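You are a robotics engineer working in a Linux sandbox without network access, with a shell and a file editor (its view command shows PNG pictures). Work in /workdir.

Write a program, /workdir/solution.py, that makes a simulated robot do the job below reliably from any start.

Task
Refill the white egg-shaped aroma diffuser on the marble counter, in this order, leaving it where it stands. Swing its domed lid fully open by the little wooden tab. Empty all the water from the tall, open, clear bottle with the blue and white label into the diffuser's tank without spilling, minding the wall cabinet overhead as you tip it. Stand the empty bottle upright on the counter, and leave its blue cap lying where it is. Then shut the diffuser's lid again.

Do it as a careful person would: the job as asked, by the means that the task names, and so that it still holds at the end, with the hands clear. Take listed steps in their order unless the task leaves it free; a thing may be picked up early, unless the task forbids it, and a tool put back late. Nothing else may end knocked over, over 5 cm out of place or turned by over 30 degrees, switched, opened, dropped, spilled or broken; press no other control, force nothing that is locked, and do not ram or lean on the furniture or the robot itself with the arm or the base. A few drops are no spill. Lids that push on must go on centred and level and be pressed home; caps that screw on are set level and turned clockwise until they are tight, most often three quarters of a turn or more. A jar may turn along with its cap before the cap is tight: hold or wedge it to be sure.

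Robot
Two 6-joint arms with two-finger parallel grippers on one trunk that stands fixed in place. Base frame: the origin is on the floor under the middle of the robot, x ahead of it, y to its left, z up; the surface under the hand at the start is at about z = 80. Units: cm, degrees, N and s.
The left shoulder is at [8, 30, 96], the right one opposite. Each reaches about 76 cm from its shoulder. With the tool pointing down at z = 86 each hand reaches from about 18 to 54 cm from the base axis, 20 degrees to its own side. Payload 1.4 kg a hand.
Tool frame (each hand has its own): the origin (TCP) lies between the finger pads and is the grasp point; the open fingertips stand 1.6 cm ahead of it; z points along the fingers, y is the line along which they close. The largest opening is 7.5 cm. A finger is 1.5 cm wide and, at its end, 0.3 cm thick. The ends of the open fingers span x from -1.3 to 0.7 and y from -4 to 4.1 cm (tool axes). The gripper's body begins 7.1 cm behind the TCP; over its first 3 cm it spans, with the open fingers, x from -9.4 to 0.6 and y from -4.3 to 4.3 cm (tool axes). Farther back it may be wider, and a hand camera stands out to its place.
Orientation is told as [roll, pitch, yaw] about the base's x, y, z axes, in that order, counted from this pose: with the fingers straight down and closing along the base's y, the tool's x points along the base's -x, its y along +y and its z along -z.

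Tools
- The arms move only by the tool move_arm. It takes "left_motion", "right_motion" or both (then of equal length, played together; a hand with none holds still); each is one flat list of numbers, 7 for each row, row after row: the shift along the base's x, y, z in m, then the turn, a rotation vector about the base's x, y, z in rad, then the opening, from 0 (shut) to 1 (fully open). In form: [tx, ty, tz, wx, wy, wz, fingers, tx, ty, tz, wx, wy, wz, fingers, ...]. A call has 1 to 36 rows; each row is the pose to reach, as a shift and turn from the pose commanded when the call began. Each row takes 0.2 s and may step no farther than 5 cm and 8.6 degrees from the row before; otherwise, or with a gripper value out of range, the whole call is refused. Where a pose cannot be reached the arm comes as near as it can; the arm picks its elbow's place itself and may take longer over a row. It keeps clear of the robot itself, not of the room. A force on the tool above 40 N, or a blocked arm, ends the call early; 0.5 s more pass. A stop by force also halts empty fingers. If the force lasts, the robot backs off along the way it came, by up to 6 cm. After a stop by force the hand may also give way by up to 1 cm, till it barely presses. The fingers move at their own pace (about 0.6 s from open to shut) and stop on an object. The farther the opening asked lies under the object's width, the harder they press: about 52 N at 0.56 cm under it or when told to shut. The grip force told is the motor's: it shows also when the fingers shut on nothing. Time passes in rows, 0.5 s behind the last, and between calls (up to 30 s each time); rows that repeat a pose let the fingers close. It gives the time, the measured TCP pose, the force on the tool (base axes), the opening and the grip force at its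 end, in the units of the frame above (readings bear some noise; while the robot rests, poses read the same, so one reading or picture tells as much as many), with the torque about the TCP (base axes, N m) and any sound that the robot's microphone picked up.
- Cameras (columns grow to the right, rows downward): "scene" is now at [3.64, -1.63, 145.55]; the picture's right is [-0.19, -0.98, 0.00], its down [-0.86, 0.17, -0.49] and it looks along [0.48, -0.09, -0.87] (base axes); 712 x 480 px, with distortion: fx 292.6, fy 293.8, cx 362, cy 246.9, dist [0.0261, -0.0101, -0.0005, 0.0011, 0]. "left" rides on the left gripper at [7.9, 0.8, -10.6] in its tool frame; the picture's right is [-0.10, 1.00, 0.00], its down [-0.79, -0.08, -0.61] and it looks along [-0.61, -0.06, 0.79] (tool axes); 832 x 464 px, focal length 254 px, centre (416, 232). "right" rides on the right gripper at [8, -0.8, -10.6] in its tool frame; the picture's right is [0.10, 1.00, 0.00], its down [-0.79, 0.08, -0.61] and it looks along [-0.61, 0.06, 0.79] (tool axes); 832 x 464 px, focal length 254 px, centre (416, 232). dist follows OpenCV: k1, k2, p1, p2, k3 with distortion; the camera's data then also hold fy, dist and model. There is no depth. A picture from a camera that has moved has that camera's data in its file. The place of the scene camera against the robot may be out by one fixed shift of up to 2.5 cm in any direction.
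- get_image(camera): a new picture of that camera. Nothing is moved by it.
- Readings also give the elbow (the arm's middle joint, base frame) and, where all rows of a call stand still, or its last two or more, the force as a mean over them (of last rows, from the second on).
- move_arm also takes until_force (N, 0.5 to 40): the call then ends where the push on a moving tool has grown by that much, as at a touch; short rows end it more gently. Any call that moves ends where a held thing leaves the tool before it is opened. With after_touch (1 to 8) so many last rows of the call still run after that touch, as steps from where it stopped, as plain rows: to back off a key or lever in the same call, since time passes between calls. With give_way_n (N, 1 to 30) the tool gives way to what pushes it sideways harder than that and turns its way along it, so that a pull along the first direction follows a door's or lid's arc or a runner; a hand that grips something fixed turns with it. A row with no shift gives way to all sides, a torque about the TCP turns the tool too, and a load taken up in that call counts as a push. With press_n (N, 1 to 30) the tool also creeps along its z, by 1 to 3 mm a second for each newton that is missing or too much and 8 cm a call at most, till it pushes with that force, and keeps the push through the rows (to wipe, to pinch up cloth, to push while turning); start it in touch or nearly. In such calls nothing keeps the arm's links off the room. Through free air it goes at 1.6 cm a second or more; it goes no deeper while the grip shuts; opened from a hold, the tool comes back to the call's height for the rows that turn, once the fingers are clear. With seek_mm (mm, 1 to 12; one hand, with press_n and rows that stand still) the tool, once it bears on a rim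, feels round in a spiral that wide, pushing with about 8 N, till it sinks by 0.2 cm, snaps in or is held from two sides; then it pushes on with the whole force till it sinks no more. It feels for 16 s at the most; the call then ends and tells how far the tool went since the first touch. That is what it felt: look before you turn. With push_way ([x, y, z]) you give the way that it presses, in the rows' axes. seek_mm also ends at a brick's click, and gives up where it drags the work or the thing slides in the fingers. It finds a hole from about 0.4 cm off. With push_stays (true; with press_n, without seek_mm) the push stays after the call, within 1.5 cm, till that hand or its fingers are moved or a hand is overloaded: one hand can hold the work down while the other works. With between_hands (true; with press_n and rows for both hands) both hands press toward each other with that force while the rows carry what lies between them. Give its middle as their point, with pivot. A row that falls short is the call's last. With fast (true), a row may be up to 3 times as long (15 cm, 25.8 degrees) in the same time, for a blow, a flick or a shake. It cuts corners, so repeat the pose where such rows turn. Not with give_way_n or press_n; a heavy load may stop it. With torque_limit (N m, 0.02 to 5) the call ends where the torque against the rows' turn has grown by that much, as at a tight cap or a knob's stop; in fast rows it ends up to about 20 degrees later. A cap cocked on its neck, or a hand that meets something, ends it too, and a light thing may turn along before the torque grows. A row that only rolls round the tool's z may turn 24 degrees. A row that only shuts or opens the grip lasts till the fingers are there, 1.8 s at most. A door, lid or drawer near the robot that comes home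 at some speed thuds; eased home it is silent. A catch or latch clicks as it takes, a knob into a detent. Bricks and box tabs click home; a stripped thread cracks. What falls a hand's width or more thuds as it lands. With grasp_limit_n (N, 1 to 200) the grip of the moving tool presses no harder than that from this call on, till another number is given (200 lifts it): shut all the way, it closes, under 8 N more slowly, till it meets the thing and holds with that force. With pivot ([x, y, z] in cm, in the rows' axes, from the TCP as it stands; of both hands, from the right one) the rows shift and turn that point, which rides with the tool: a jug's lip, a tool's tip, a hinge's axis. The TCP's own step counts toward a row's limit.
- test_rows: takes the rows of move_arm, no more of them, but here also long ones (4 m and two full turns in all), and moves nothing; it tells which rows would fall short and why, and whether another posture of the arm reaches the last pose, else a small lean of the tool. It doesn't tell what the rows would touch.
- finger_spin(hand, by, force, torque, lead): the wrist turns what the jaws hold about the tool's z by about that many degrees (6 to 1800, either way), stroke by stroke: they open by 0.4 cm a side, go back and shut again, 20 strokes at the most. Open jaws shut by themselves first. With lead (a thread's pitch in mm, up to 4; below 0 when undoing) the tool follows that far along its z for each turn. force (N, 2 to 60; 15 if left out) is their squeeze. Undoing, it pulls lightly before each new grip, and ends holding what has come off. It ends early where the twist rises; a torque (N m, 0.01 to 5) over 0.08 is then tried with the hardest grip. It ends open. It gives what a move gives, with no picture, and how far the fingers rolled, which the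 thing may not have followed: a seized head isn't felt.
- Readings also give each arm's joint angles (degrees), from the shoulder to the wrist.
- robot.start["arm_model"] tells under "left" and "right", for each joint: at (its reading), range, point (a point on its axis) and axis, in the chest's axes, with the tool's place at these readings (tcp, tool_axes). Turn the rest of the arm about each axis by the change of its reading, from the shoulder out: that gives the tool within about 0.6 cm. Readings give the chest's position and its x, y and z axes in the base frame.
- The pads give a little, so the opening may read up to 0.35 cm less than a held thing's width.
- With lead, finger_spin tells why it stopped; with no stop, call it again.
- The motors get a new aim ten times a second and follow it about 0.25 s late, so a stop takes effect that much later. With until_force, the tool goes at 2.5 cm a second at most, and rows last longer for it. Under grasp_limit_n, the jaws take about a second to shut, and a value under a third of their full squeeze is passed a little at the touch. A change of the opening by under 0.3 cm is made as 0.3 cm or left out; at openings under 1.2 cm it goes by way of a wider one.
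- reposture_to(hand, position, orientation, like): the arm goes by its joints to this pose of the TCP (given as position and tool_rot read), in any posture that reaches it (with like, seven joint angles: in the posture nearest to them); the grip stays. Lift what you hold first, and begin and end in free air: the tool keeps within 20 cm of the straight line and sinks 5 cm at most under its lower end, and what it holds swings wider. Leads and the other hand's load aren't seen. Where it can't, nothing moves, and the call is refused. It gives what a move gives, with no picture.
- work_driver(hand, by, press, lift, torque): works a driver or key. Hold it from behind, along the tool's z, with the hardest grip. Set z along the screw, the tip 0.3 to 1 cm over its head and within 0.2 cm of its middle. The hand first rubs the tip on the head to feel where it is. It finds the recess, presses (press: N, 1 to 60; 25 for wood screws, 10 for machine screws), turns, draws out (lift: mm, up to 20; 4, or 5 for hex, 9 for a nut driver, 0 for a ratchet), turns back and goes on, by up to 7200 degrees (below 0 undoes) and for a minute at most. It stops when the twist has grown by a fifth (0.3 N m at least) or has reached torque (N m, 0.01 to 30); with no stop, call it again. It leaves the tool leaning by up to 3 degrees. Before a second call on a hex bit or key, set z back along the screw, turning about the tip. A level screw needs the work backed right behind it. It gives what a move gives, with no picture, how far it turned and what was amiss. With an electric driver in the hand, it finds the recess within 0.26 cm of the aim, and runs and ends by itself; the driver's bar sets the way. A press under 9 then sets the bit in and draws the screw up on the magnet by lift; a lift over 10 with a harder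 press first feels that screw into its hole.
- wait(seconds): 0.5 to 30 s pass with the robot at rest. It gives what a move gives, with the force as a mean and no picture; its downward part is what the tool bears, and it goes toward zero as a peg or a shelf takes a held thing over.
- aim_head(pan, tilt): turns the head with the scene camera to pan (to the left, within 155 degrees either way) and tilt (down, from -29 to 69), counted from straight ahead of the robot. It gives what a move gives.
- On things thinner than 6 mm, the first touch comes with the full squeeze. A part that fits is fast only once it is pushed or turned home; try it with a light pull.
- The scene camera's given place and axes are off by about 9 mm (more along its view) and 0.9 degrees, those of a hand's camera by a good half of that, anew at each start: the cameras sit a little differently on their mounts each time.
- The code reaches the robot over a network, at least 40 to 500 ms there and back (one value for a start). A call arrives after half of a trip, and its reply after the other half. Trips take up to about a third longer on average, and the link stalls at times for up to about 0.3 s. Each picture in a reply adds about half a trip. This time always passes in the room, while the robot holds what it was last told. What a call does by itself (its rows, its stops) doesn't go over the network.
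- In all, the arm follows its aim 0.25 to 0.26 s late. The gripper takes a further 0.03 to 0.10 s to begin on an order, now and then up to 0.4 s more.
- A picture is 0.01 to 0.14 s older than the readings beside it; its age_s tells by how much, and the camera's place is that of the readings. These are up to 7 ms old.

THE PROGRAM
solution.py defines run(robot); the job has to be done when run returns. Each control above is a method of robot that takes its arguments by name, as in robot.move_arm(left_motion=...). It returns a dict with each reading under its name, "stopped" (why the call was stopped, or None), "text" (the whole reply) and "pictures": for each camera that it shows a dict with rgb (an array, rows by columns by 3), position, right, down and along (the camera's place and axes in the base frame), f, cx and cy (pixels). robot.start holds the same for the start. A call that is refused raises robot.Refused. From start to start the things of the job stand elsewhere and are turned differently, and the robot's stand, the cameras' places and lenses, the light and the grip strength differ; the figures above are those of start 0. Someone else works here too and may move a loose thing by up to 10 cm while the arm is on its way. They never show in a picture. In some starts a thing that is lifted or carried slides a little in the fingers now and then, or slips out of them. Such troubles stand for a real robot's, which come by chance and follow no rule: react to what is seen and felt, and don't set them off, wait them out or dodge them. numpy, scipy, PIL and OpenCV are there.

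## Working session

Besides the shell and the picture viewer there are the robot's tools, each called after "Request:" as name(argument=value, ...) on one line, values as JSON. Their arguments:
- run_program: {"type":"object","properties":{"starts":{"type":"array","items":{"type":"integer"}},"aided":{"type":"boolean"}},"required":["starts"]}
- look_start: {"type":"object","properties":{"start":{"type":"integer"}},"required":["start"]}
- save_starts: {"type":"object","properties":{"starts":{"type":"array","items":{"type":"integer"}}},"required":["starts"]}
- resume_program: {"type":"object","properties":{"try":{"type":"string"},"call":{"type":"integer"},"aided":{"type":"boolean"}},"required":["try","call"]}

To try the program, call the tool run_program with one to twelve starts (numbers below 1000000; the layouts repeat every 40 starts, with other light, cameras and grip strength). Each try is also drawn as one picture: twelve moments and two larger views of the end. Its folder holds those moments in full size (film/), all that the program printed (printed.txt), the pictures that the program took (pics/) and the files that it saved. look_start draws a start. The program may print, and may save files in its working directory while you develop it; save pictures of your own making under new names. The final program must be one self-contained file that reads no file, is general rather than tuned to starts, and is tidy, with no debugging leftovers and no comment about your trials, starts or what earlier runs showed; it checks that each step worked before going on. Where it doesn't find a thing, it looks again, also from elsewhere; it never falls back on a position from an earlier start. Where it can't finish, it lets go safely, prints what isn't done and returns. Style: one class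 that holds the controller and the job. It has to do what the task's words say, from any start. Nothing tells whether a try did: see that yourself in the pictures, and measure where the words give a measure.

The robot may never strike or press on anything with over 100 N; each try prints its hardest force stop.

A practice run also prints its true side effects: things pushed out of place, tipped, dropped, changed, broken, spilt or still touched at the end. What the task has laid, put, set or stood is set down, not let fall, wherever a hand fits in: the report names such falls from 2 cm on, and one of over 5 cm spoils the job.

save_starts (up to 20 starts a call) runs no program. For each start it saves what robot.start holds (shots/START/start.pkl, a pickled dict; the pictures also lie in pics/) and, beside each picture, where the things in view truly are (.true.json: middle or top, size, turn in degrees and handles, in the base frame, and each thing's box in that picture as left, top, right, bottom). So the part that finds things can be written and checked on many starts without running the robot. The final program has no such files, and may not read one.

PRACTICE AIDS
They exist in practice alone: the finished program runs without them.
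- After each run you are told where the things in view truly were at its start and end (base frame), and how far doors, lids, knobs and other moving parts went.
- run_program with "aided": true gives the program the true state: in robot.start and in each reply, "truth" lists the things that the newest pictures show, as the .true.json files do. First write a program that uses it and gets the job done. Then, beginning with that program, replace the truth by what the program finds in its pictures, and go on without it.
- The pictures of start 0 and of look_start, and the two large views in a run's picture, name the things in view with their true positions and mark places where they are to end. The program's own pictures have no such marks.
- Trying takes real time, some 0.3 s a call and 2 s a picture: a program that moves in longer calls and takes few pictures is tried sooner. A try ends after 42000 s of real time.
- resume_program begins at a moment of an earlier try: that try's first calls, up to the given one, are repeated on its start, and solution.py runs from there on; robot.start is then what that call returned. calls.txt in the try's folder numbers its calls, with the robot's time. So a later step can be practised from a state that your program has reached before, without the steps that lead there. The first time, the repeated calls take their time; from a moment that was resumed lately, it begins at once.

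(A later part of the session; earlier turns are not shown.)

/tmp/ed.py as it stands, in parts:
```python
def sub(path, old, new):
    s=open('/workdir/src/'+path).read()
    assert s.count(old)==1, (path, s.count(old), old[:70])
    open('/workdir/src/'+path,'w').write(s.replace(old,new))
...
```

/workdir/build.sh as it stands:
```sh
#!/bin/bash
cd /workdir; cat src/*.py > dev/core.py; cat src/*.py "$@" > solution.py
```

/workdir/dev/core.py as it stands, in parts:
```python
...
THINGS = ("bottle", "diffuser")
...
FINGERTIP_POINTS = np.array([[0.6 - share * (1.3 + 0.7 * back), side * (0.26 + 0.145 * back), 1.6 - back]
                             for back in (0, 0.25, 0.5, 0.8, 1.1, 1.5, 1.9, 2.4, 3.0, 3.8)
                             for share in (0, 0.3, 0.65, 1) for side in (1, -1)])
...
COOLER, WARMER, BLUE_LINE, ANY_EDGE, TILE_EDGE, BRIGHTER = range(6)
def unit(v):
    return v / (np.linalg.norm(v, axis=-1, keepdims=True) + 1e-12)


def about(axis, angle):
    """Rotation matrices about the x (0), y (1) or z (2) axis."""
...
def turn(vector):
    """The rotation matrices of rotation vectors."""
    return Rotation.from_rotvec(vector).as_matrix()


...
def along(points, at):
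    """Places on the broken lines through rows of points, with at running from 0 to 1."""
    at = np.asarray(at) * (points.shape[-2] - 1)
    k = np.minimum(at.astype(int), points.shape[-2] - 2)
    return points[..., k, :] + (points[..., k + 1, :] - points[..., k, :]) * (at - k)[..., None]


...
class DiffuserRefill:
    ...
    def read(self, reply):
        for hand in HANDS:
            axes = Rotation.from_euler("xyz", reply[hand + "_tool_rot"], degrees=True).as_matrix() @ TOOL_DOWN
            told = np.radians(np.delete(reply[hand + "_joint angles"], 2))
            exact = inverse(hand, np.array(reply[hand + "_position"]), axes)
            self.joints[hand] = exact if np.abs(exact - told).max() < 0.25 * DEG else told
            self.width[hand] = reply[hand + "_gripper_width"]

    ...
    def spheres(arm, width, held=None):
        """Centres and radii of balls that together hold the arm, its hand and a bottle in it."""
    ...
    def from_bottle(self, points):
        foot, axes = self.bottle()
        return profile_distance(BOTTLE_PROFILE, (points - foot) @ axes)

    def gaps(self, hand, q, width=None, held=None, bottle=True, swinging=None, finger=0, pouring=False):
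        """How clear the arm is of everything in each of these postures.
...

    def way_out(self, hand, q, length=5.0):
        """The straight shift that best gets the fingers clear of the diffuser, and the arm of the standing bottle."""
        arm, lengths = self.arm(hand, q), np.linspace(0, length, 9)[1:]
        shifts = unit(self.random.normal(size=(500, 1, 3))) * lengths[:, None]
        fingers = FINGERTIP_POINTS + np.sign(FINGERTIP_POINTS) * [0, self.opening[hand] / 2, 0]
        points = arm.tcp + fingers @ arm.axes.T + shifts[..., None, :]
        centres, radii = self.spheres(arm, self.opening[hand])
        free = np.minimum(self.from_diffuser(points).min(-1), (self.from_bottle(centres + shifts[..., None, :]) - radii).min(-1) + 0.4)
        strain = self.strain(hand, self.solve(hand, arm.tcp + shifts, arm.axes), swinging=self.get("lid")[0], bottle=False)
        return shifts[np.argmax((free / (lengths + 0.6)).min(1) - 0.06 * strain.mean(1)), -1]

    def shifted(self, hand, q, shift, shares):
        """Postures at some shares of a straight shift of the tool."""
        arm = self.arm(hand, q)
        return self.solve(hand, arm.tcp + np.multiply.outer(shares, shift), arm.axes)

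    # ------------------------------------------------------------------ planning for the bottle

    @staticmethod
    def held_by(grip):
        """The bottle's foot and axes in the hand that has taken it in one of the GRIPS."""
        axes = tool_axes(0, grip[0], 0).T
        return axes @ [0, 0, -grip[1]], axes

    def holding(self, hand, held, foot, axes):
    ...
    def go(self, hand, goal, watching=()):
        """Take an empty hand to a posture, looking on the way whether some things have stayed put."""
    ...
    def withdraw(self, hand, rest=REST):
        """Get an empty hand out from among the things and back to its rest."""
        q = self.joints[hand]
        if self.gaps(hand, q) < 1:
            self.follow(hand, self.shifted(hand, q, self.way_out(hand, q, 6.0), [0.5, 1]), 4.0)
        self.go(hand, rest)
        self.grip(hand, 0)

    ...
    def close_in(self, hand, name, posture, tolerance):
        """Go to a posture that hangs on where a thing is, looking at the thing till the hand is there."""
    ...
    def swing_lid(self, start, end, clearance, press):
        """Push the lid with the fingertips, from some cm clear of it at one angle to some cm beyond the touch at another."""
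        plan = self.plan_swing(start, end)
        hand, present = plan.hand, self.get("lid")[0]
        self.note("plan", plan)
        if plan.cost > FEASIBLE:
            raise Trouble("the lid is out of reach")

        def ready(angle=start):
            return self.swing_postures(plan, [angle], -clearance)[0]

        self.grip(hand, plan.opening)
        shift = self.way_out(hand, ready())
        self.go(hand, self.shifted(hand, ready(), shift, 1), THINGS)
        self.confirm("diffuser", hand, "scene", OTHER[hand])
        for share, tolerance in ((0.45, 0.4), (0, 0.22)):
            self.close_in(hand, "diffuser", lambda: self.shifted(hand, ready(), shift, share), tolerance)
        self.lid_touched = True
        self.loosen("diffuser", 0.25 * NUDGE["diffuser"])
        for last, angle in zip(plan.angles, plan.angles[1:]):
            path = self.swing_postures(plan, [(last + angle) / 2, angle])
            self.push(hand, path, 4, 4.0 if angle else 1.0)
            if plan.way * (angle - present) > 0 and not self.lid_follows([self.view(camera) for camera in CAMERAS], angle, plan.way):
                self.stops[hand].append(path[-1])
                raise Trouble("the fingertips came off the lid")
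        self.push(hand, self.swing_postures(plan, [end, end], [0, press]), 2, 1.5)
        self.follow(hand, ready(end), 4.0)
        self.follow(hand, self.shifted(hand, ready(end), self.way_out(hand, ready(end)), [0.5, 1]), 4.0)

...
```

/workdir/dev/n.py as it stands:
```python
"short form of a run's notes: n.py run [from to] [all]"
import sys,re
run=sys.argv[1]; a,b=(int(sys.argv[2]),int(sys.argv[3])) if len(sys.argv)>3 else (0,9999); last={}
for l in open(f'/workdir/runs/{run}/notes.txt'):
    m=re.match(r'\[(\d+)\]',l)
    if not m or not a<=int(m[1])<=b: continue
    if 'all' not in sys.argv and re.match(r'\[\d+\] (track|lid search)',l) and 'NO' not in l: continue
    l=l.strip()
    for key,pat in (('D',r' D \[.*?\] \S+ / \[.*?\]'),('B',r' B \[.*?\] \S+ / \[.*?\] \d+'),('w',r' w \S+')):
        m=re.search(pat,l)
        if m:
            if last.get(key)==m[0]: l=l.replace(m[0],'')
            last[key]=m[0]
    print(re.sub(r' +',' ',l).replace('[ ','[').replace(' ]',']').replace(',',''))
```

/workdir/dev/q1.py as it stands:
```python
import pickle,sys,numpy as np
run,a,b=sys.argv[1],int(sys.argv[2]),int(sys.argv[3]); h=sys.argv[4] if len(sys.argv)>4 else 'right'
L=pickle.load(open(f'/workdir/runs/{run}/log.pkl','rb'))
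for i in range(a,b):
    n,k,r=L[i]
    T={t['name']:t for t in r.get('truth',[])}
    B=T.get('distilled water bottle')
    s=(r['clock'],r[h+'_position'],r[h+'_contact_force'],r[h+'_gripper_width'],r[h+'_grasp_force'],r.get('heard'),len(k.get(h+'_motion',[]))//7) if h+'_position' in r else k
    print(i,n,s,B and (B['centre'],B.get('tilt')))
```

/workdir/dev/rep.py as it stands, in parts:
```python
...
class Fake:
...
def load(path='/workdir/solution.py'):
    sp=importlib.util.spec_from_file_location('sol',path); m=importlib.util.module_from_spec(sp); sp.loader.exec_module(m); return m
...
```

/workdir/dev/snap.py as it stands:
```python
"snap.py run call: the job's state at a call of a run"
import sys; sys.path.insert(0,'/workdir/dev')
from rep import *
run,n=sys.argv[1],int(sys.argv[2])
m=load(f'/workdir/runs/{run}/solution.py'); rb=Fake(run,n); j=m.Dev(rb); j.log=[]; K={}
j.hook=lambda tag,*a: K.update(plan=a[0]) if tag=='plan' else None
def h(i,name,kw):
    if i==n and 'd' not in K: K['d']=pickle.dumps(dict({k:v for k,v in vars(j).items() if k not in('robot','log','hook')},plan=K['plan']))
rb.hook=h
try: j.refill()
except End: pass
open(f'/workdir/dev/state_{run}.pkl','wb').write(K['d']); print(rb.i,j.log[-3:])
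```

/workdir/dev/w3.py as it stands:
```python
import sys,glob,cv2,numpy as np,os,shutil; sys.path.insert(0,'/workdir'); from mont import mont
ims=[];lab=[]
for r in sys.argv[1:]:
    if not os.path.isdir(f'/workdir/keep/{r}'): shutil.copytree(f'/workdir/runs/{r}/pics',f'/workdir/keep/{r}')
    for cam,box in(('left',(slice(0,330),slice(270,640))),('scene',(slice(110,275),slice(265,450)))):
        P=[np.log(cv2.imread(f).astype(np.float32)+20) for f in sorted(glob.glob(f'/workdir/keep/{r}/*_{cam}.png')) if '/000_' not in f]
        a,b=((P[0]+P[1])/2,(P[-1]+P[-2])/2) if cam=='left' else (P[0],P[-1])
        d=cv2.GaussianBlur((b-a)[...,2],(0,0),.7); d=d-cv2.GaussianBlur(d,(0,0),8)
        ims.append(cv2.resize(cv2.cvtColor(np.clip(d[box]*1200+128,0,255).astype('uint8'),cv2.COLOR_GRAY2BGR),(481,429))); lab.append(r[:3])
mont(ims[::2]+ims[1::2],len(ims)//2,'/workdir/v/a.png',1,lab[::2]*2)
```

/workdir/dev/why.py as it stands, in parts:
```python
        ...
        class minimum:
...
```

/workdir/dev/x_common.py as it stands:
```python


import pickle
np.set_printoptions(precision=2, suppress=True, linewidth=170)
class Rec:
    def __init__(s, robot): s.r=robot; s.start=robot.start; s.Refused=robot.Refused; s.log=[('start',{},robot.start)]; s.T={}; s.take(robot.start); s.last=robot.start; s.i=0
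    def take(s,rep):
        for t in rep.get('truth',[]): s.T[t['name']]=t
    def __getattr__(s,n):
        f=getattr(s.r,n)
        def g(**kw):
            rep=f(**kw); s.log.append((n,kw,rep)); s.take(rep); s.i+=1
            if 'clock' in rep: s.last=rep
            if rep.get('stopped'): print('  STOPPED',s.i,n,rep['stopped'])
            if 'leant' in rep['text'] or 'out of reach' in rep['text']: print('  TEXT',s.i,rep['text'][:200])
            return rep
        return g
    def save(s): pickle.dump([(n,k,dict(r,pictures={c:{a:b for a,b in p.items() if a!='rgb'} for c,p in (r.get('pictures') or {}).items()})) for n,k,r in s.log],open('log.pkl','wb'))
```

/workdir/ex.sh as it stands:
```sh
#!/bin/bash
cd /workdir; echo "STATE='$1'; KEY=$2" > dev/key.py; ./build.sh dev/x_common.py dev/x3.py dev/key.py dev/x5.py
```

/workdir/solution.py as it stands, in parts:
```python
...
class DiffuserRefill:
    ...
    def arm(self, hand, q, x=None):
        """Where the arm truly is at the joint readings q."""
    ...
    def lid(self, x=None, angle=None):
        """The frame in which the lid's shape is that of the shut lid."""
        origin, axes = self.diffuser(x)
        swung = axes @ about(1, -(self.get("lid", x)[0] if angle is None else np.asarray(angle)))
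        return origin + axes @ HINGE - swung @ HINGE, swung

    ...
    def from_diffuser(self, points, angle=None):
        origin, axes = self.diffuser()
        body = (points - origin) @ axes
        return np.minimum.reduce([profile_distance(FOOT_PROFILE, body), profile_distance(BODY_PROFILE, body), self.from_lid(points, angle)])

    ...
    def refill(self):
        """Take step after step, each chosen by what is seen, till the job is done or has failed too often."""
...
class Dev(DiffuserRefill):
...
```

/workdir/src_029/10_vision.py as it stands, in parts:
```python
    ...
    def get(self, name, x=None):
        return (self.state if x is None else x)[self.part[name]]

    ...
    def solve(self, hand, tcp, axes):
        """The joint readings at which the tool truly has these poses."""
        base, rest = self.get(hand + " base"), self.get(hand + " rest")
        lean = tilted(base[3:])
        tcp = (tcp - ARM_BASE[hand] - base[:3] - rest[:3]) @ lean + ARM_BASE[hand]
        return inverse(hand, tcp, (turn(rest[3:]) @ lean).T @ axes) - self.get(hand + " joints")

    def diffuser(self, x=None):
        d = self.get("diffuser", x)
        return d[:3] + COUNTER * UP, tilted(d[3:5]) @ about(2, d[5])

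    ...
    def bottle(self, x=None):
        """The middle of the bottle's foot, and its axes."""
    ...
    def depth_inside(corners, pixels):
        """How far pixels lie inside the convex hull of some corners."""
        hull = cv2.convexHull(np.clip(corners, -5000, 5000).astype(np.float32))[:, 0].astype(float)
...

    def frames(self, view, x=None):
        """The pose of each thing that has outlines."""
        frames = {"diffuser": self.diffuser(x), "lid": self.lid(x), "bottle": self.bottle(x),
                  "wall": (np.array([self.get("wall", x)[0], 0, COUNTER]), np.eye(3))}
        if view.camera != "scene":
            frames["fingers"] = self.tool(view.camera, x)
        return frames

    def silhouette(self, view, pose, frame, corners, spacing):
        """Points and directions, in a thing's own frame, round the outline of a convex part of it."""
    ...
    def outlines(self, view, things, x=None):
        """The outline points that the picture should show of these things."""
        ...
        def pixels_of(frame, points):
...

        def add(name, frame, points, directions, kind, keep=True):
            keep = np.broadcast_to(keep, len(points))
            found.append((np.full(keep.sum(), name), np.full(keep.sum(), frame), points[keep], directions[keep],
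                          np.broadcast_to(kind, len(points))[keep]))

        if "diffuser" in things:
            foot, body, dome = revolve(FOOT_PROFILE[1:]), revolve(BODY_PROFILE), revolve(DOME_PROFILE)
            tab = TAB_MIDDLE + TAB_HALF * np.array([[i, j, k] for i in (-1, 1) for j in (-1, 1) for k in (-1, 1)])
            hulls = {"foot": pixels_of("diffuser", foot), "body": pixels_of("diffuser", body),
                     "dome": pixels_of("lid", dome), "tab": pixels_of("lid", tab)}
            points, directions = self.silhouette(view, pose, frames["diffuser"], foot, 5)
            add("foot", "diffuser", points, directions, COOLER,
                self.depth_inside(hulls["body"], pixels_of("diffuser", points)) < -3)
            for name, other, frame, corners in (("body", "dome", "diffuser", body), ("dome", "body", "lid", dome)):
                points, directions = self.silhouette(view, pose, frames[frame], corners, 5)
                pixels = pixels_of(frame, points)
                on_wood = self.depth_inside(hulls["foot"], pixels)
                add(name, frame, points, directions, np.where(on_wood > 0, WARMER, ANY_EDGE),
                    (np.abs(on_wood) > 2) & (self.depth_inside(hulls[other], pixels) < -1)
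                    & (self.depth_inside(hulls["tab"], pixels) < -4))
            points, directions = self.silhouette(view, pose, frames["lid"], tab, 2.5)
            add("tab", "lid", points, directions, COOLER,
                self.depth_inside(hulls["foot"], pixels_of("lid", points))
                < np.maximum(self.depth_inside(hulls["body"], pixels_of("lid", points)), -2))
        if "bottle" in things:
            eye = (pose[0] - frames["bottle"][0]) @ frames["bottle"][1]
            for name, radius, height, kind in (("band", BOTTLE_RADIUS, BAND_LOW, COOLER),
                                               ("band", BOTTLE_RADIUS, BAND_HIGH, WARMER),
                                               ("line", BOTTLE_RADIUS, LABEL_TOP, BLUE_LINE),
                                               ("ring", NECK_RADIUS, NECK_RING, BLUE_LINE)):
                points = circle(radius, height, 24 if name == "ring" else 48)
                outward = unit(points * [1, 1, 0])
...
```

View /workdir/v/a.png

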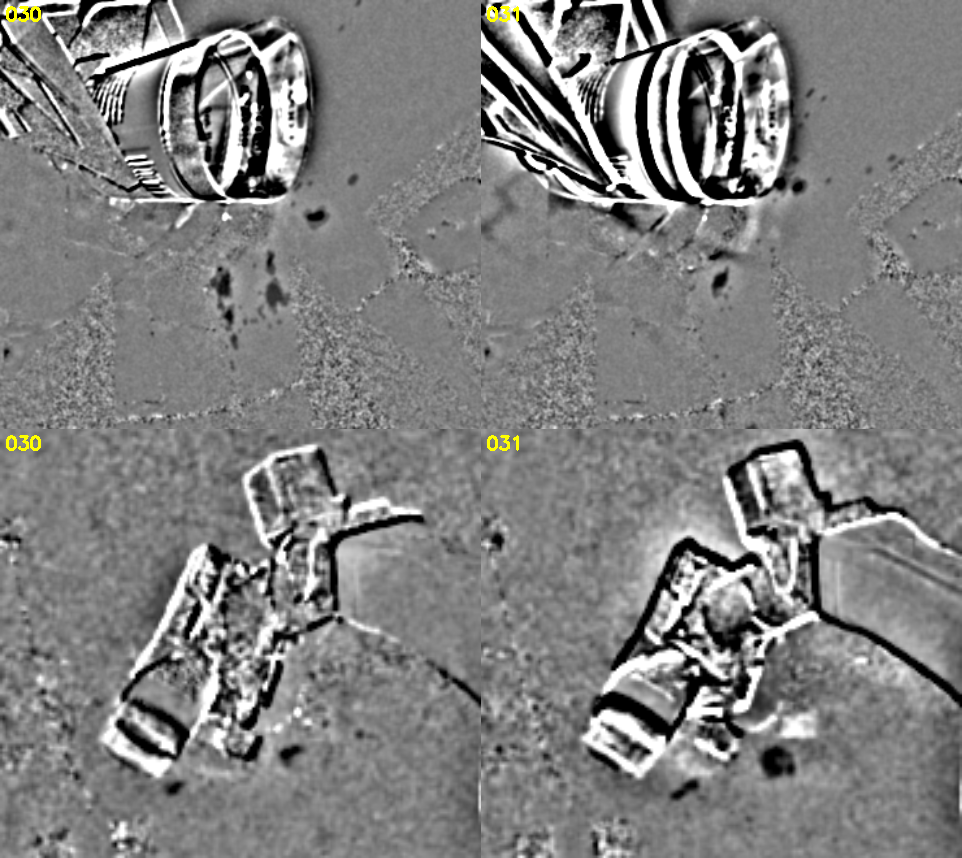

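```bash
cd /workdir; cd dev; python n.py 029_start104 0 100 | cut -c1-220; python q1.py 029_start104 12 26
```

```text
[2] search scene bottle 97/116 tab 0/0
[2] search scene diffuser 33/36 tab 7/7
[12] survey r 0 lid -0.0 /0 D [64.4 -11.3 85.5] 0 / [65. -11.7] B [42.6 -17.9 89.4] 0 / [42.9 -18.1 89.4] 0 w 0.0 sag0.0 wall 75.6 -56.0
[12] plan right None 0 1.9 [[40.0 8.0 72.0] [40.0 32.0 48.0]]
[20] close in r 0 lid -0.0 /-0 D [64.4 -11.3 85.5] 0 / [64.7 -11.9] B [42.6 -17.9 89.4] 0 / [42.6 -18.1 89.4] 0 miss [0.2 -0. -0.] sag0.5
[24] SETBACK the right arm was held back on its way
[31] track right diffuser 16/22 tab 0/0 NO
[31] track right diffuser 14/21 tab 0/0 NO
[31] survey r 0 lid -0.0 /0 D [64.6 -11.5 85.5] 0 / [64.3 -12.2] B [42.6 -17.9 89.4] 0 / [42.3 -18. 89.4] 0 sag0.0 wall 74.8 -57.0
[31] plan right None 0 2.1 [[32.0 24.0 60.0] [48.0 32.0 96.0]]
[40] close in r 0 lid -0.0 /0 D [64.6 -11.5 85.5] 0 / [64.2 -12.2] B [42.6 -17.9 89.4] 0 / [42.2 -18. 89.4] 0 miss [0.3 -0. -0.2] sag0.5
[42] close in r 0 lid -0.0 /0 D [64.6 -11.5 85.5] 0 / [64.2 -12.1] miss [-0.4 -0.8 -0.] sag0.5
[47] close in r 0 lid 0.0 /0 D [64.6 -11.3 85.6] 1 / [64.1 -11.8] miss [0.2 -0.5 0.] sag1.6
[50] close in r 0 lid -0.0 /0 D [64.4 -10.9 85.6] 1 / [64. -11.3] miss [-0.9 -1.6 0.3] sag1.6
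[51] push r 0 lid 8.3 /0 D [64.2 -9.2 85.6] 1 / [64. -11.3] miss [-0.3 0.5 -0.6] sag1.6 seen 6 0.55 true 8.3
[55] push r 0 lid 17.4 /10 D [64.3 -9.2 85.5] 0 / [64. -11.3] miss [-0.1 -0.1 -0.7] sag0.0 seen 18 0.51 true 17.4
[59] push r 0 lid 26.3 /21 miss [0. -0.2 -0.6] sag0.0 seen 28 1.16 true 26.3
[63] push r 0 lid 34.3 /32 miss [0. -0.1 -0.6] sag0.0 seen 38 1.34 true 34.3
[67] push r 0 lid 42.8 /42 miss [0.1 -0.2 -0.6] sag0.0 seen 46 0.95 true 42.8
[71] push r 0 lid 54.0 /52 miss [0.1 -0.3 -0.4] sag0.0 seen 60 0.60 true 54.0
[75] push r 0 lid 67.6 /63 miss [0.1 -0.3 -0.3] sag0.0 seen 78 0.23 true 67.6
[79] push r 0 lid 69.2 /74 miss [-0. -0.1 -0.1] sag0.0 seen 62 -0.02 true 69.2
[83] push r 0 lid 69.2 /84 miss [-0. -0.1 -0.1] sag0.0 seen 62 -0.01 true 69.2
[87] push r 0 lid 69.2 /94 miss [0. -0.1 -0.2] sag0.0 seen 62 -0.01 true 69.2
[91] push r 0 lid 69.2 /105 miss [-0.1 -0.1 -0.2] sag0.0
[98] track right diffuser 22/43 tab 4/14 NO
[98] survey r 0 lid 69.2 /68 D [64.3 -9.2 85.5] 0 / [64.1 -10.1] B [42.6 -17.9 89.4] 0 / [42.1 -18.1 89.4] 0 sag0.0 wall 74.6 -56.5
[98] plan right None 0 1.6 [[64.0 16.0 60.0] [64.0 32.0 36.0]]
12 get_image {'camera': 'left'} ([42.6, -17.9, 89.4], 0)
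13 move_arm (25.9, [57.05, -17.96, 101.01], [-4.2, -1.0, 0.2], 0.0, 44.5, None, 16) ([42.6, -17.9, 89.4], 0)
14 get_image {'camera': 'scene'} ([42.6, -17.9, 89.4], 0)
15 get_image {'camera': 'scene'} ([42.6, -17.9, 89.4], 0)
16 move_arm (29.5, [65.29, -16.15, 95.46], [-6.4, 0.0, 2.3], 0.0, 45.3, None, 9) ([42.6, -17.9, 89.4], 0)
17 get_image {'camera': 'right'} ([42.6, -17.9, 89.4], 0)
18 move_arm (32.1, [65.7, -15.88, 93.06], [-9.1, 0.1, 2.6], 0.0, 44.8, None, 6) ([42.6, -17.9, 89.4], 0)
19 move_arm (33.6, [65.87, -16.06, 93.23], [-4.7, -0.6, 1.8], 0.0, 44.6, None, 4) ([42.6, -17.9, 89.4], 0)
20 get_image {'camera': 'right'} ([42.6, -17.9, 89.4], 0)
21 move_arm (36.2, [66.73, -15.95, 92.89], [-5.8, 0.1, 3.1], 0.0, 44.6, None, 6) ([42.6, -17.9, 89.4], 0)
22 move_arm (38.1, [66.72, -15.89, 92.77], [-4.6, -0.7, 5.7], 0.0, 44.1, None, 6) ([42.6, -17.9, 89.4], 0)
23 move_arm (39.8, [66.76, -16.0, 92.7], [-3.8, -1.1, 7.4], 0.0, 45.3, None, 5) ([42.6, -17.9, 89.4], 0)
24 move_arm (41.3, [66.74, -15.92, 93.02], [-0.7, 0.3, -0.4], 0.0, 44.4, None, 4) ([42.6, -17.9, 89.4], 0)
25 move_arm (44.3, [64.11, -16.07, 98.26], [6.9, 0.5, -2.8], 0.0, 44.7, None, 11) ([42.6, -17.9, 89.4], 0)
```

```bash
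cd /workdir/dev; cat ro.py im.py why.py | cut -c1-260; ls ../keep/029_start104 | grep png | head -48 | tr '\n' ' '
```

```text
"ro.py run calls [scale] [new]: replay, with the fitted outlines, tab and fingertips drawn, cropped round the diffuser"
from rep import *
run=sys.argv[1]; C=list(map(int,sys.argv[2].split(','))); half=int(sys.argv[3]) if len(sys.argv)>3 else 0
m=load(f'/workdir/runs/{run}/solution.py'); rb=Fake(run,max(C)+3); j=m.Dev(rb); j.log=[]; ims=[];lab=[]
def hook(i,n,kw):
    if i in C and rb.L[i][0]=='get_image':
        cam=rb.L[i][1]['camera']; v=m.SimpleNamespace(camera=cam,picture=rb.L[i][2]['pictures'][cam]); pose=j.camera_pose(v)
        o,A=j.lid(); tab=m.TAB_MIDDLE+m.TAB_HALF*m.grid([-1,1],[-1,1],[-1,1]).reshape(-1,3); d,D=j.diffuser()
        c=j.project(v,pose,d+9*m.UP); h=half or int(v.picture['f']*13/np.linalg.norm(d+9*m.UP-pose[0])); sc=200/h
        M=np.array([[sc,0,200-c[0]*sc],[0,sc,200-c[1]*sc]]); im=cv2.warpAffine(np.ascontiguousarray(v.picture['rgb'][...,::-1]),M,(400,400),flags=cv2.INTER_CUBIC); im=((im/255.)**.75*255).astype('uint8')
        P=[(tab@A.T+o,(255,0,255)),(m.circle(4.63,11,24)@D.T+d,(0,200,0)),(m.circle(5.9,3.6,24)@D.T+d,(0,200,0))]+[(m.FINGERTIP_POINTS[:8]@j.tool(hd)[1].T+j.tool(hd)[0],(0,255,255)) for hd in m.HANDS]
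        for p,col in P:
            for u in j.project(v,pose,p): cv2.circle(im,tuple((M@[*u,1]).round().astype(int).tolist()),1,col,-1)
        T=rb.T['aroma diffuser']; ims.append(im); lab.append('%d %s'%(i,cam)); print(i,cam,'yaw %.0f true %.0f'%(j.get('diffuser')[5]/m.DEG,T['yaw']-90),'tilt',(j.get('diffuser')[3:5]/m.DEG).round(1),T.get('tilt'),'lid %.0f'%(j.get('lid')[0]/m.DEG),rb.T['aroma
rb.hook=hook
try: j.refill()
except End: pass
mont(ims,3 if len(ims)!=4 else 2,'/workdir/v/a.png',1,lab)
"im.py scale run:call,call ... : logged pictures"
import sys,pickle,cv2,numpy as np; sys.path.insert(0,'/workdir'); from mont import mont; from lg import log
ims=[];lab=[]
for a in sys.argv[2:]:
    run,cs=a.split(':'); L=log(run)
    for c in map(int,cs.split(',')):
        while L[c][0]!='get_image': c+=1
        ims.append(np.ascontiguousarray(list(L[c][2]['pictures'].values())[0]['rgb'][...,::-1])); lab.append('%s %d %s'%(run,c,L[c][1]['camera']))
mont([((i/255.)**0.8*255).astype('uint8') for i in ims],2,'/workdir/v/a.png',float(sys.argv[1]),lab)
from off import *
import core
def why(j,hand,q,**case):
    "which ball and which obstacle limit a posture"
    keep=core.np.minimum; got=[]
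    class Spy:
        def __getattr__(s,n): return getattr(np,n)
        class minimum:
            def __new__(c,*a): return keep(*a)
            @staticmethod
            def reduce(d): got.append(np.array(d)); return keep.reduce(d)
    core.np=Spy(); g=j.gaps(hand,q,**case); core.np=np
    r=j.spheres(j.arm(hand,q),0,case.get('held'))[1]; d=got[-1]-r; a,b=np.unravel_index(d.argmin(),d.shape); room=np.minimum(q-JOINT_LOW,JOINT_HIGH-q)
    return '%.1f %s/%d j%d:%.0f'%(g,'counter side wall cabinet slab shoulder clutter other diffuser bot|lid x'.split()[a],b,room.argmin()+1,room.min()/DEG)
if __name__=='__main__':
  for s in (18,15):
    j,T=ideal(s); held=j.held_by(GRIPS[1])
    for hd in range(-28,80,12): print(s,hd,[why(j,'right',j.beside('right',held,j.bottle()[0],about(2,hd*DEG),sh),width=7.5,bottle=False) for sh in (0,.5,1)])
  j,T=ideal(13); p=j.plan_swing(LID_OPEN,0,False)
  print([why(j,'right',q,width=0,swinging=a,bottle=False) for q,a in zip(j.swing_postures(p,p.angles),p.angles)][:3])
  for a in (100,95): print(a,j.plan_swing(a*DEG,0,False).cost)
000_left.png 000_right.png 000_scene.png 002_scene.png 012_scene.png 013_right.png 014_left.png 017_scene.png 018_scene.png 020_right.png 024_right.png 036_scene.png 037_right.png 038_left.png 041_scene.png 042_scene.png 044_right.png 049_right.png 052_right.png 058_right.png 062_right.png 064_scene.png 065_right.png 066_left.png 068_scene.png 069_right.png 070_left.png 072_scene.png 073_right.png 074_left.png 076_scene.png 077_right.png 078_left.png 080_scene.png 081_right.png 082_left.png 084_scene.png 085_right.png 086_left.png 088_scene.png 089_right.png 090_left.png 092_scene.png 093_right.png 094_left.png 096_scene.png 097_right.png 098_left.png 
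```

```bash
cd /workdir/dev; python ro.py 029_start104 10,15,17,20,40,42,47,50,53
```

```text
10 scene yaw -37 true -40 tilt [ 0.1 -0.1] 0 lid 0 -0.0
15 scene yaw -40 true -40 tilt [-0.6 -1.1] 0 lid 0 -0.0
17 right yaw -41 true -40 tilt [-1.3 -0.3] 0 lid -0 -0.0
20 right yaw -42 true -40 tilt [-1.5  0. ] 0 lid -0 -0.0
Setback: the right arm was held back on its way.
40 right yaw -36 true -37 tilt [-1.4  0. ] 0 lid 0 -0.0
42 right yaw -29 true -37 tilt [-1.6  0.2] 0 lid 0 -0.0
47 right yaw -28 true -35 tilt [-1.8  0.2] 1 lid 0 0.0
50 right yaw -16 true -35 tilt [-2.   0.5] 1 lid 0 -0.0
53 right yaw -16 true -26 tilt [-2.   0.5] 1 lid 0 8.3
```

View /workdir/v/a.png

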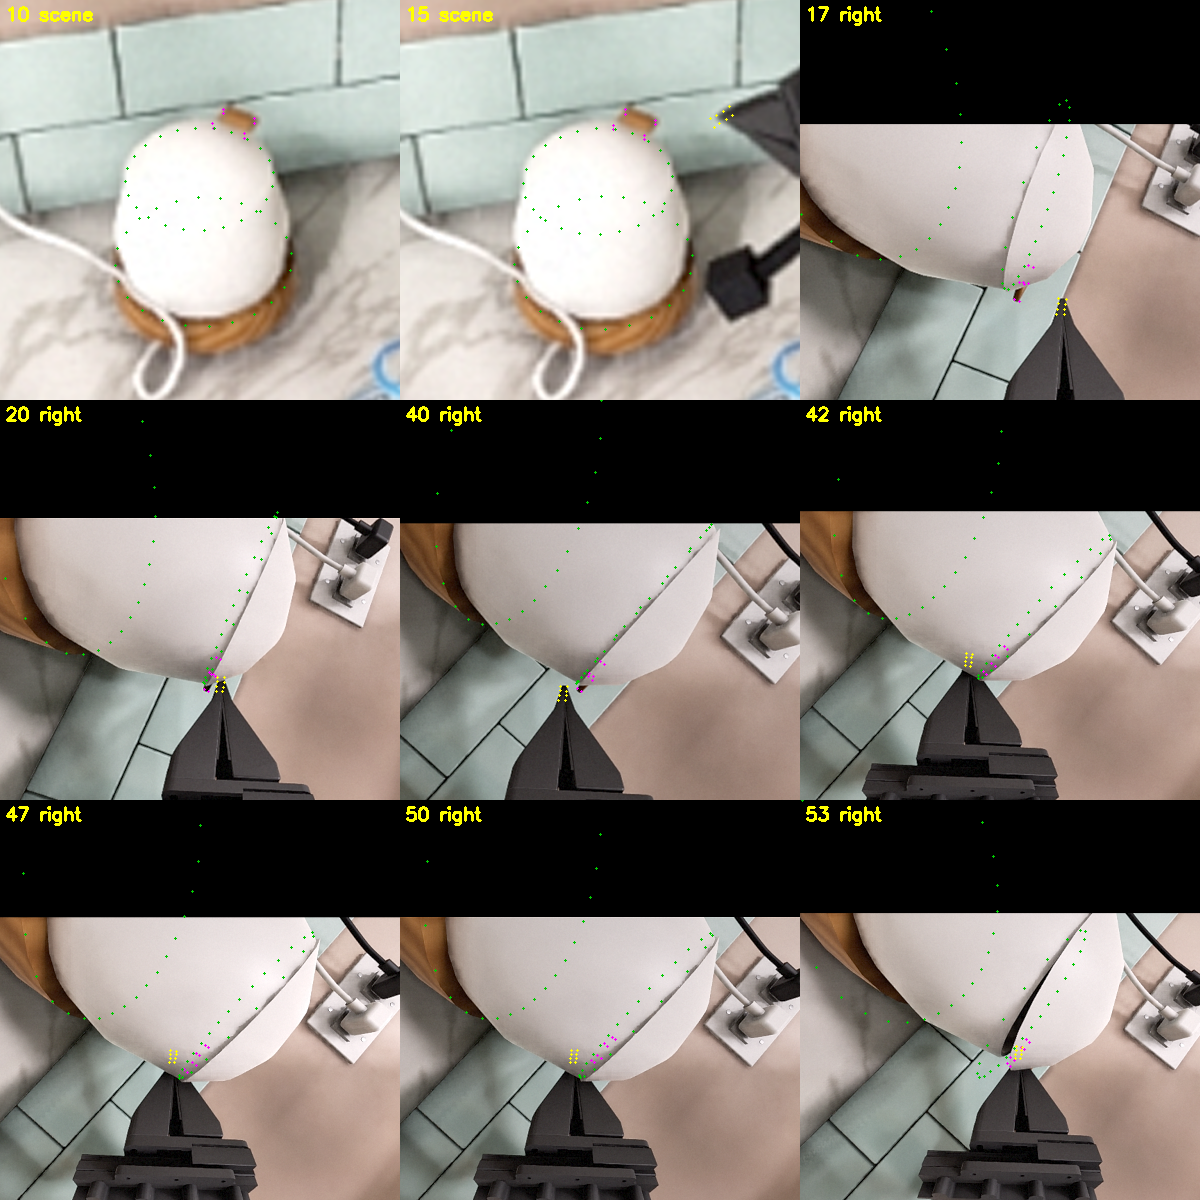

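```bash
cd /workdir; sed -n 270,366p src/10_vision.py; cd dev; python n.py 029_start104 30 54 all | cut -c1-120
```

```text
    def drawn(self, view, model, x, ahead=0.0):
        return self.project(view, self.camera_pose(view, x), self.placed(self.frames(view, x), model, ahead))

    def normals(self, view, model, x):
        pixels = self.drawn(view, model, x)
        along = unit(self.drawn(view, model, x, 0.02) - pixels)
        return pixels, np.column_stack([along[:, 1], -along[:, 0]])

    def find_edges(self, view, model, pixels, normals, reach):
        """For each outline point, how far along its normal its kind of edge lies, and whether there is one."""
        offsets = np.arange(-reach, reach + 0.01, 0.5)
        line = pixels[:, None] + normals[:, None] * offsets[:, None]

        def at(channel, shift):
            return self.sample(channel, line + shift * normals[:, None])

        warmer = at(view.warmth, 1.2) - at(view.warmth, -1.2)
        strength = np.choose(model.kind[:, None], [
            -warmer, warmer, (at(view.warmth, -3) + at(view.warmth, 3)) / 2 - at(view.warmth, 0),
            2 * np.abs(at(view.light, 1) - at(view.light, -1)) + np.abs(warmer),
            3 * np.abs(at(view.green, 1.2) - at(view.green, -1.2)),
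            (at(view.grey, 1) - at(view.grey, -1)) / 150 * (at(view.grey, -3) < 110)])
        rows = np.arange(len(pixels))
        best = np.clip(np.argmax(strength * (1 - 0.3 * (offsets / reach) ** 2), 1), 1, len(offsets) - 2)
        before, peak, after = (strength[rows, best + k] for k in (-1, 0, 1))
        curve = np.minimum(before - 2 * peak + after, -1e-6)
        shift = offsets[best] + 0.5 * np.clip(0.5 * (before - after) / curve, -1, 1)
        found = (peak > np.where(model.kind == BLUE_LINE, 0.08, 0.13)) & (peak >= 0.97 * np.maximum(before, after))
        return shift, found & self.in_picture(view, line[rows, best])

    def rough_fit(self, view, things, entries):
        """Search the filter's widest doubts for the state whose coloured outlines fall on coloured edges."""
        model = self.outlines(view, things)
        use = model.kind <= BLUE_LINE
        if use.sum() < 10:
            return self.state.copy()
        model = SimpleNamespace(**{key: value[use] for key, value in vars(model).items()})
        pixels, normals = self.normals(view, model, self.state)
        values, vectors = np.linalg.eigh(self.cov)
        root = vectors * np.sqrt(np.maximum(values, 0))
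        slope = self.slopes(lambda x: self.drawn(view, model, x).ravel(), entries) @ root
        _, sizes, modes = np.linalg.svd(slope, full_matrices=False)
        sizes, modes = sizes[:8] / math.sqrt(len(pixels)), modes[:8]
        moves, sign = slope @ modes.T, np.where(model.kind == COOLER, -1, 1)
        rows, columns = view.grey.shape
        best = np.zeros((1, len(modes)))
        for blur, width in ((5.0, 60.0), (3.5, 8.0), (2.0, 3.5), (1.5, 2.0)):
            smooth = cv2.GaussianBlur(view.warmth, (0, 0), blur)
            across, down = (cv2.Sobel(smooth, -1, i, 1 - i) * blur / 3.2 for i in (1, 0))
            valley = (cv2.GaussianBlur(view.warmth, (0, 0), 2.5 * blur) - smooth) * blur
            tries = best[self.random.integers(len(best), size=2000)]
            tries = tries + self.random.normal(size=tries.shape) * np.minimum(1.3, width / sizes)
            tries[:len(best)] = best
            at = np.rint(pixels + (tries @ moves.T).reshape(len(tries), -1, 2)).astype(int)
            u, v = np.clip(at[..., 0], 0, columns - 1), np.clip(at[..., 1], 0, rows - 1)
            strength = np.where(model.kind == BLUE_LINE, valley[v, u],
                                sign * (across[v, u] * normals[:, 0] + down[v, u] * normals[:, 1]))
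            score = (np.clip(strength, -0.15, 0.4) * self.in_picture(view, at)).sum(1) - 0.25 * (tries ** 2).sum(1)
            best = tries[np.argsort(-score)[:12]]
        return self.state + root @ modes.T @ best[0]

    def fit(self, view, things):
        """Fit the outlines of some things to a picture. Returns the new state, and how much of each outline was found."""
        if view.camera == "scene":
            names = ["head"]
        else:
            names = self.arm_parts(view.camera) + [view.camera + " mount"]
            things = tuple(things) + ("fingers",)
        if self.holder not in (None, view.camera):
            names += self.arm_parts(self.holder)
        entries = self.entries(names + [name for name in ("diffuser", "bottle", "wall") if name in things] + ["lid"])
        x, information = self.rough_fit(view, things, entries), np.linalg.inv(self.cov)
        unsure = view.camera != "scene" and np.diag(self.cov)[self.part[view.camera + " mount"]][1] > 0.04
        for reach in (6, 6, 5, 4, 3, 2.5, 2.5):
            model = self.outlines(view, things, x)
            pixels, normals = self.normals(view, model, x)
            shift, found = self.find_edges(view, model, pixels, normals, reach)
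            scale = np.full(len(shift), reach / 3.5)
            if unsure and reach > 4:
                fingers = model.kind == BRIGHTER
                far_shift, far_found = self.find_edges(view, model, pixels, normals, 20)
                shift[fingers], found[fingers], scale[fingers] = far_shift[fingers], far_found[fingers], 6
            slope = self.slopes(lambda y: (self.drawn(view, model, y) * normals).sum(1), entries, x)
            trust = found / np.where(model.kind == ANY_EDGE, 2.2, 1.2) ** 2
            step = np.zeros(len(x))
            for _ in range(4):
                weight = trust / (1 + ((shift - slope @ step) / scale) ** 2)
                total = information + slope.T @ (slope * weight[:, None])
                step = np.linalg.solve(total, slope.T @ (weight * shift) - information @ (x - self.state))
            x = x + step
        good = found & (np.abs(shift - slope @ step) < 1.3)
        due = self.in_picture(view, pixels) & ((model.kind != ANY_EDGE) | good)
        groups = {"diffuser": np.isin(model.frame, ("diffuser", "lid")), "bottle": model.frame == "bottle", "tab": model.name == "tab"}
        return SimpleNamespace(state=x, cov=np.linalg.inv(total), model=model, good=good,
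                               found={name: int((good & mine).sum()) for name, mine in groups.items()},
                               due={name: int((due & mine).sum()) for name, mine in groups.items()})
[31] track scene bottle 89/113 tab 3/7
[31] track scene diffuser 27/37 tab 3/7
[31] track right diffuser 16/22 tab 0/0 NO
[31] track left diffuser 35/38 tab 0/0
[31] lid search [-36. 0.] 0.73
[31] track scene diffuser 29/36 tab 5/7
[31] track right diffuser 14/21 tab 0/0 NO
[31] track left diffuser 34/38 tab 0/0
[31] survey r 0 lid -0.0 /0 D [64.6 -11.5 85.5] 0 / [64.3 -12.2] B [42.6 -17.9 89.4] 0 / [42.3 -18. 89.4] 0 w 0.0 sag0.0
[31] plan right None 0 2.1 [[32.0 24.0 60.0] [48.0 32.0 96.0]]
[33] track scene bottle 92/113 tab 5/5
[34] track scene diffuser 27/31 tab 5/5
[36] track right diffuser 62/79 tab 9/18
[40] track right diffuser 48/68 tab 6/13
[40] close in r 0 lid -0.0 /0 D [64.6 -11.5 85.5] 0 / [64.2 -12.2] B [42.6 -17.9 89.4] 0 / [42.2 -18. 89.4] 0 miss [0.3 
[42] track right diffuser 66/85 tab 0/0
[42] close in r 0 lid -0.0 /0 D [64.6 -11.5 85.5] 0 / [64.2 -12.1] miss [-0.4 -0.8 -0.] sag0.5
[47] track right diffuser 57/75 tab 0/0
[47] close in r 0 lid 0.0 /0 D [64.6 -11.3 85.6] 1 / [64.1 -11.8] miss [0.2 -0.5 0.] sag1.6
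[50] track right diffuser 59/72 tab 0/0
[50] close in r 0 lid -0.0 /0 D [64.4 -10.9 85.6] 1 / [64. -11.3] miss [-0.9 -1.6 0.3] sag1.6
[51] push r 0 lid 8.3 /0 D [64.2 -9.2 85.6] 1 / [64. -11.3] miss [-0.3 0.5 -0.6] sag1.6 seen 6 0.55 true 8.3
```

```bash
cd /workdir/dev; cat > w4.py <<'E'
"approach directions to the tab: gap of the fingertips along way_out"
from rep import *
import io,contextlib
for run in sys.argv[1:]:
    m=load(f'/workdir/runs/{run}/solution.py'); rb=Fake(run,28); j=m.Dev(rb); j.log=[]; wo=j.way_out; K={}
    def spy(hand,q,length=5.0):
        s=wo(hand,q,length); arm=j.arm(hand,q); L=np.linspace(0,1,21)
        f=m.FINGERTIP_POINTS+np.sign(m.FINGERTIP_POINTS)*[0,j.opening[hand]/2,0]; P=arm.tcp+f@arm.axes.T+L[:,None,None]*s
        if not K: print(run[4:],'shift(lid frame)',(s@j.lid()[1]).round(1),'gap',j.from_diffuser(P).min(1)[:16].round(1))
        K[1]=1; return s
    j.way_out=spy
    try: j.refill()
    except End: pass
E
python w4.py $(ls ../runs | grep 029_)
```

```text
start104 shift(lid frame) [-1.5 -1.3  4.6] gap [ 0.1  0.1  0.  -0.1 -0.2 -0.2 -0.2 -0.1 -0.   0.2  0.5  0.6  0.6  0.7  0.8  0.9]
Setback: the right arm was held back on its way.
start105 shift(lid frame) [ 1.6 -4.6 -1.3] gap [0.  0.2 0.3 0.4 0.4 0.5 0.6 0.7 0.8 0.9 0.9 1.  1.1 1.2 1.3 1.3]
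start108 shift(lid frame) [-0.8  3.7  3.2] gap [0.1 0.2 0.2 0.2 0.2 0.3 0.3 0.3 0.4 0.6 0.7 0.8 0.9 1.  1.1 1.3]
start113 shift(lid frame) [0.6 1.9 4.6] gap [ 0.1  0.2  0.2  0.2  0.1  0.  -0.1 -0.1  0.2  0.4  0.6  0.8  1.1  1.3  1.5  1.8]
start81 shift(lid frame) [-0.6  2.9  4. ] gap [-0.   0.   0.1  0.1  0.3  0.3  0.3  0.3  0.4  0.4  0.4  0.4  0.4  0.6  0.7  0.8]
start82 shift(lid frame) [ 4.8 -1.3 -0.2] gap [0.1 0.3 0.5 0.6 0.6 0.8 1.  1.1 1.1 1.3 1.5 1.7 1.9 2.1 2.2 2.4]
start85 shift(lid frame) [ 4.2  0.8 -2.6] gap [0.  0.2 0.4 0.6 0.7 0.8 0.9 0.9 1.1 1.2 1.3 1.4 1.5 1.6 1.7 1.8]
start87 shift(lid frame) [ 4.5 -2.1 -0.4] gap [0.  0.3 0.5 0.6 0.7 0.8 0.9 1.1 1.2 1.3 1.4 1.5 1.7 1.8 2.  2.2]
start90 shift(lid frame) [ 2.4 -4.4  0.4] gap [0.  0.2 0.3 0.5 0.5 0.6 0.6 0.8 0.9 1.  1.  1.1 1.3 1.5 1.7 1.8]
start91 shift(lid frame) [-0.8  4.1  2.8] gap [0.2 0.3 0.3 0.3 0.3 0.4 0.4 0.5 0.6 0.7 0.9 1.1 1.2 1.2 1.3 1.4]
start94 shift(lid frame) [2.2 4.5 0.6] gap [0.1 0.2 0.3 0.4 0.4 0.4 0.5 0.6 0.6 0.6 0.7 0.9 1.1 1.3 1.4 1.6]
start96 shift(lid frame) [ 2.5 -4.3 -0.4] gap [0.  0.2 0.3 0.4 0.5 0.6 0.7 0.7 0.8 0.9 1.  1.1 1.2 1.4 1.5 1.5]
```

```bash
cd /workdir/dev; python - <<'E'
from ed import *
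s=open(P).read()
a=s.index("    def way_out("); b=s.index("    # ------------------------------------------------------------------ planning for the bottle")
s=s[:a]+'''    def way_out(self, hand, q):
        """The shifts, by two straight legs, that best get the fingers clear of the diffuser and the arm of the standing bottle."""
        arm, ends = self.arm(hand, q), [np.zeros(3)]
        fingers = arm.tcp + (FINGERTIP_POINTS + np.sign(FINGERTIP_POINTS) * [0, self.opening[hand] / 2, 0]) @ arm.axes.T
        centres, radii = self.spheres(arm, self.opening[hand])
        for length in (2.2, 3.2):
            lengths = np.linspace(0, length, 8)[1:]
            shifts = ends[-1] + unit(self.random.normal(size=(400, 1, 3))) * lengths[:, None]
            free = np.minimum(self.from_diffuser(fingers + shifts[..., None, :]).min(-1),
                              (self.from_bottle(centres + shifts[..., None, :]) - radii).min(-1) + 0.4)
            strain = self.strain(hand, self.shifted(hand, q, shifts), swinging=self.get("lid")[0], bottle=False)
            ease = (free / (lengths + 0.6)).min(1)
            ends.append(shifts[np.argmax(ease + 3 * np.minimum(ease, 0.2) - 0.06 * strain.mean(1)), -1])
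        return np.array(ends[1:])

    def shifted(self, hand, q, shifts):
        """The postures in which the tool is shifted from where it is in another."""
        arm = self.arm(hand, q)
        return self.solve(hand, arm.tcp + shifts, arm.axes)

'''+s[b:]
open(P,'w').write(s)
sub(J,"self.shifted(hand, q, self.way_out(hand, q, 6.0), [0.5, 1])","self.shifted(hand, q, self.way_out(hand, q))")
sub(J,'''        shift = self.way_out(hand, ready())
        self.go(hand, self.shifted(hand, ready(), shift, 1), THINGS)''','''        near, far = self.way_out(hand, ready())
        self.go(hand, self.shifted(hand, ready(), far), THINGS)''')
sub(J,'''        for share, tolerance in ((0.45, 0.4), (0, 0.22)):
            self.close_in(hand, "diffuser", lambda: self.shifted(hand, ready(), shift, share), tolerance)
''','''        self.close_in(hand, "diffuser", lambda: self.shifted(hand, ready(), near), 0.4)
        self.close_in(hand, "diffuser", ready, 0.22)
''')
sub(J,"self.way_out(hand, ready(end)), [0.5, 1])","self.way_out(hand, ready(end)))")
sub(V,'''        """The pose of each thing that has outlines."""
        frames = {"diffuser": self.diffuser(x), "lid": self.lid(x), "bottle": self.bottle(x),
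''','''        """The pose of each thing that has outlines; those of the diffuser's round parts tell nothing of its turn."""
        body, lid, unturned = self.diffuser(x), self.lid(x), about(2, -self.get("diffuser", x)[5])
        frames = {"diffuser": (body[0], body[1] @ unturned), "lid": (lid[0], lid[1] @ unturned), "tab": lid, "bottle": self.bottle(x),
''')
sub(V,'"tab": pixels_of("lid", tab)','"tab": pixels_of("tab", tab)')
sub(V,'''self.silhouette(view, pose, frames["lid"], tab, 2.5)
            add("tab", "lid", points, directions, COOLER,
                self.depth_inside(hulls["foot"], pixels_of("lid", points))
                < np.maximum(self.depth_inside(hulls["body"], pixels_of("lid", points)), -2))''','''self.silhouette(view, pose, frames["tab"], tab, 2.5)
            pixels = pixels_of("tab", points)
            add("tab", "tab", points, directions, COOLER,
                self.depth_inside(hulls["foot"], pixels) < np.maximum(self.depth_inside(hulls["body"], pixels), -2))''')
sub(V,'np.isin(model.frame, ("diffuser", "lid"))','np.isin(model.frame, ("diffuser", "lid", "tab"))')
E
cd ..; ./build.sh dev/x_common.py dev/x3.py; cd dev; cat > w4.py <<'E'
"approach directions to the tab: gap of the fingertips along way_out"
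from rep import *
import io,contextlib
for run in sys.argv[1:]:
    m=load(); rb=Fake(run,13); j=m.Dev(rb); j.log=[]; wo=j.way_out; K={}
    def spy(hand,q):
        s=wo(hand,q); arm=j.arm(hand,q); S=m.along(np.vstack([np.zeros(3),s]),np.linspace(0,1,17))
        f=m.FINGERTIP_POINTS+np.sign(m.FINGERTIP_POINTS)*[0,j.opening[hand]/2,0]; P=arm.tcp+f@arm.axes.T+S[:,None]
        if not K: print(run[9:],(s@j.lid()[1]).round(1).tolist(),'gap',j.from_diffuser(P).min(1).round(1)[[1,2,4,6,8,12,16]],'arm',j.gaps(hand,j.shifted(hand,q,S),swinging=0)[::4].round(1))
        K[1]=1; return s
    j.way_out=spy
    try: j.refill()
    except End: pass
E
python w4.py $(ls ../runs | grep 029_); grep -n 'model.name\|name=name\|add(' ../src/10_vision.py
```

```text
182:        def add(name, frame, points, directions, kind, keep=True):
193:            add("foot", "diffuser", points, directions, COOLER,
199:                add(name, frame, points, directions, np.where(on_wood > 0, WARMER, ANY_EDGE),
203:            add("tab", "lid", points, directions, COOLER,
216:                add(name, "bottle", points, np.cross(UP, outward), kind, seen)
219:            add("label", "bottle", points, directions, ANY_EDGE, np.abs(directions[:, 2]) > 0.9)
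222:            add("tiles", "wall", points, np.tile([0.0, 1, 0], (len(points), 1)), TILE_EDGE)
230:                add("fingers", "fingers", corners[k] + step * (at - k)[:, None], side * unit(step), BRIGHTER)
232:        model = SimpleNamespace(name=name, frame=frame, point=point, direction=direction, kind=kind)
363:        groups = {"diffuser": np.isin(model.frame, ("diffuser", "lid")), "bottle": model.frame == "bottle", "tab": model.name == "tab"}
375:        return (self.in_picture(view, self.drawn(view, model, self.state)) & (model.kind != ANY_EDGE) & (model.name != "tab")).sum() < 20Traceback (most recent call last):
  File "<stdin>", line 2, in <module>
FileNotFoundError: [Errno 2] No such file or directory: '30_plan.py'
Traceback (most recent call last):
  File "/workdir/dev/w4.py", line 12, in <module>
    try: j.refill()
         ~~~~~~~~^^
  File "/workdir/solution.py", line 1531, in refill
    self.attempt(step)
    ~~~~~~~~~~~~^^^^^^
  File "/workdir/solution.py", line 1538, in attempt
    step(*arguments)
    ~~~~^^^^^^^^^^^^
  File "/workdir/solution.py", line 1375, in open_lid
    self.swing_lid(max(self.get("lid")[0] - 18 * DEG, 0), min(self.fully_open() + 3 * DEG, LID_OPEN), 0.5, 0.4)
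    ~~~~~~~~~~~~~~^^^^^^^^^^^^^^^^^^^^^^^^^^^^^^^^^^^^^^^^^^^^^^^^^^^^^^^^^^^^^^^^^^^^^^^^^^^^^^^^^^^^^^^^^^^^^
  File "/workdir/solution.py", line 1356, in swing_lid
    shift = self.way_out(hand, ready())
  File "/workdir/dev/w4.py", line 9, in spy
    if not K: print(run[9:],(s@j.lid()[1]).round(1).tolist(),'gap',j.from_diffuser(P).min(1).round(1)[[1,2,4,6,8,12,16]],'arm',j.gaps(hand,j.shifted(hand,q,S),swinging=0)[::4].round(1))
                                                                                                                                           ~~~~~~~~~^^^^^^^^^^
TypeError: DiffuserRefill.shifted() missing 1 required positional argument: 'shares'
```

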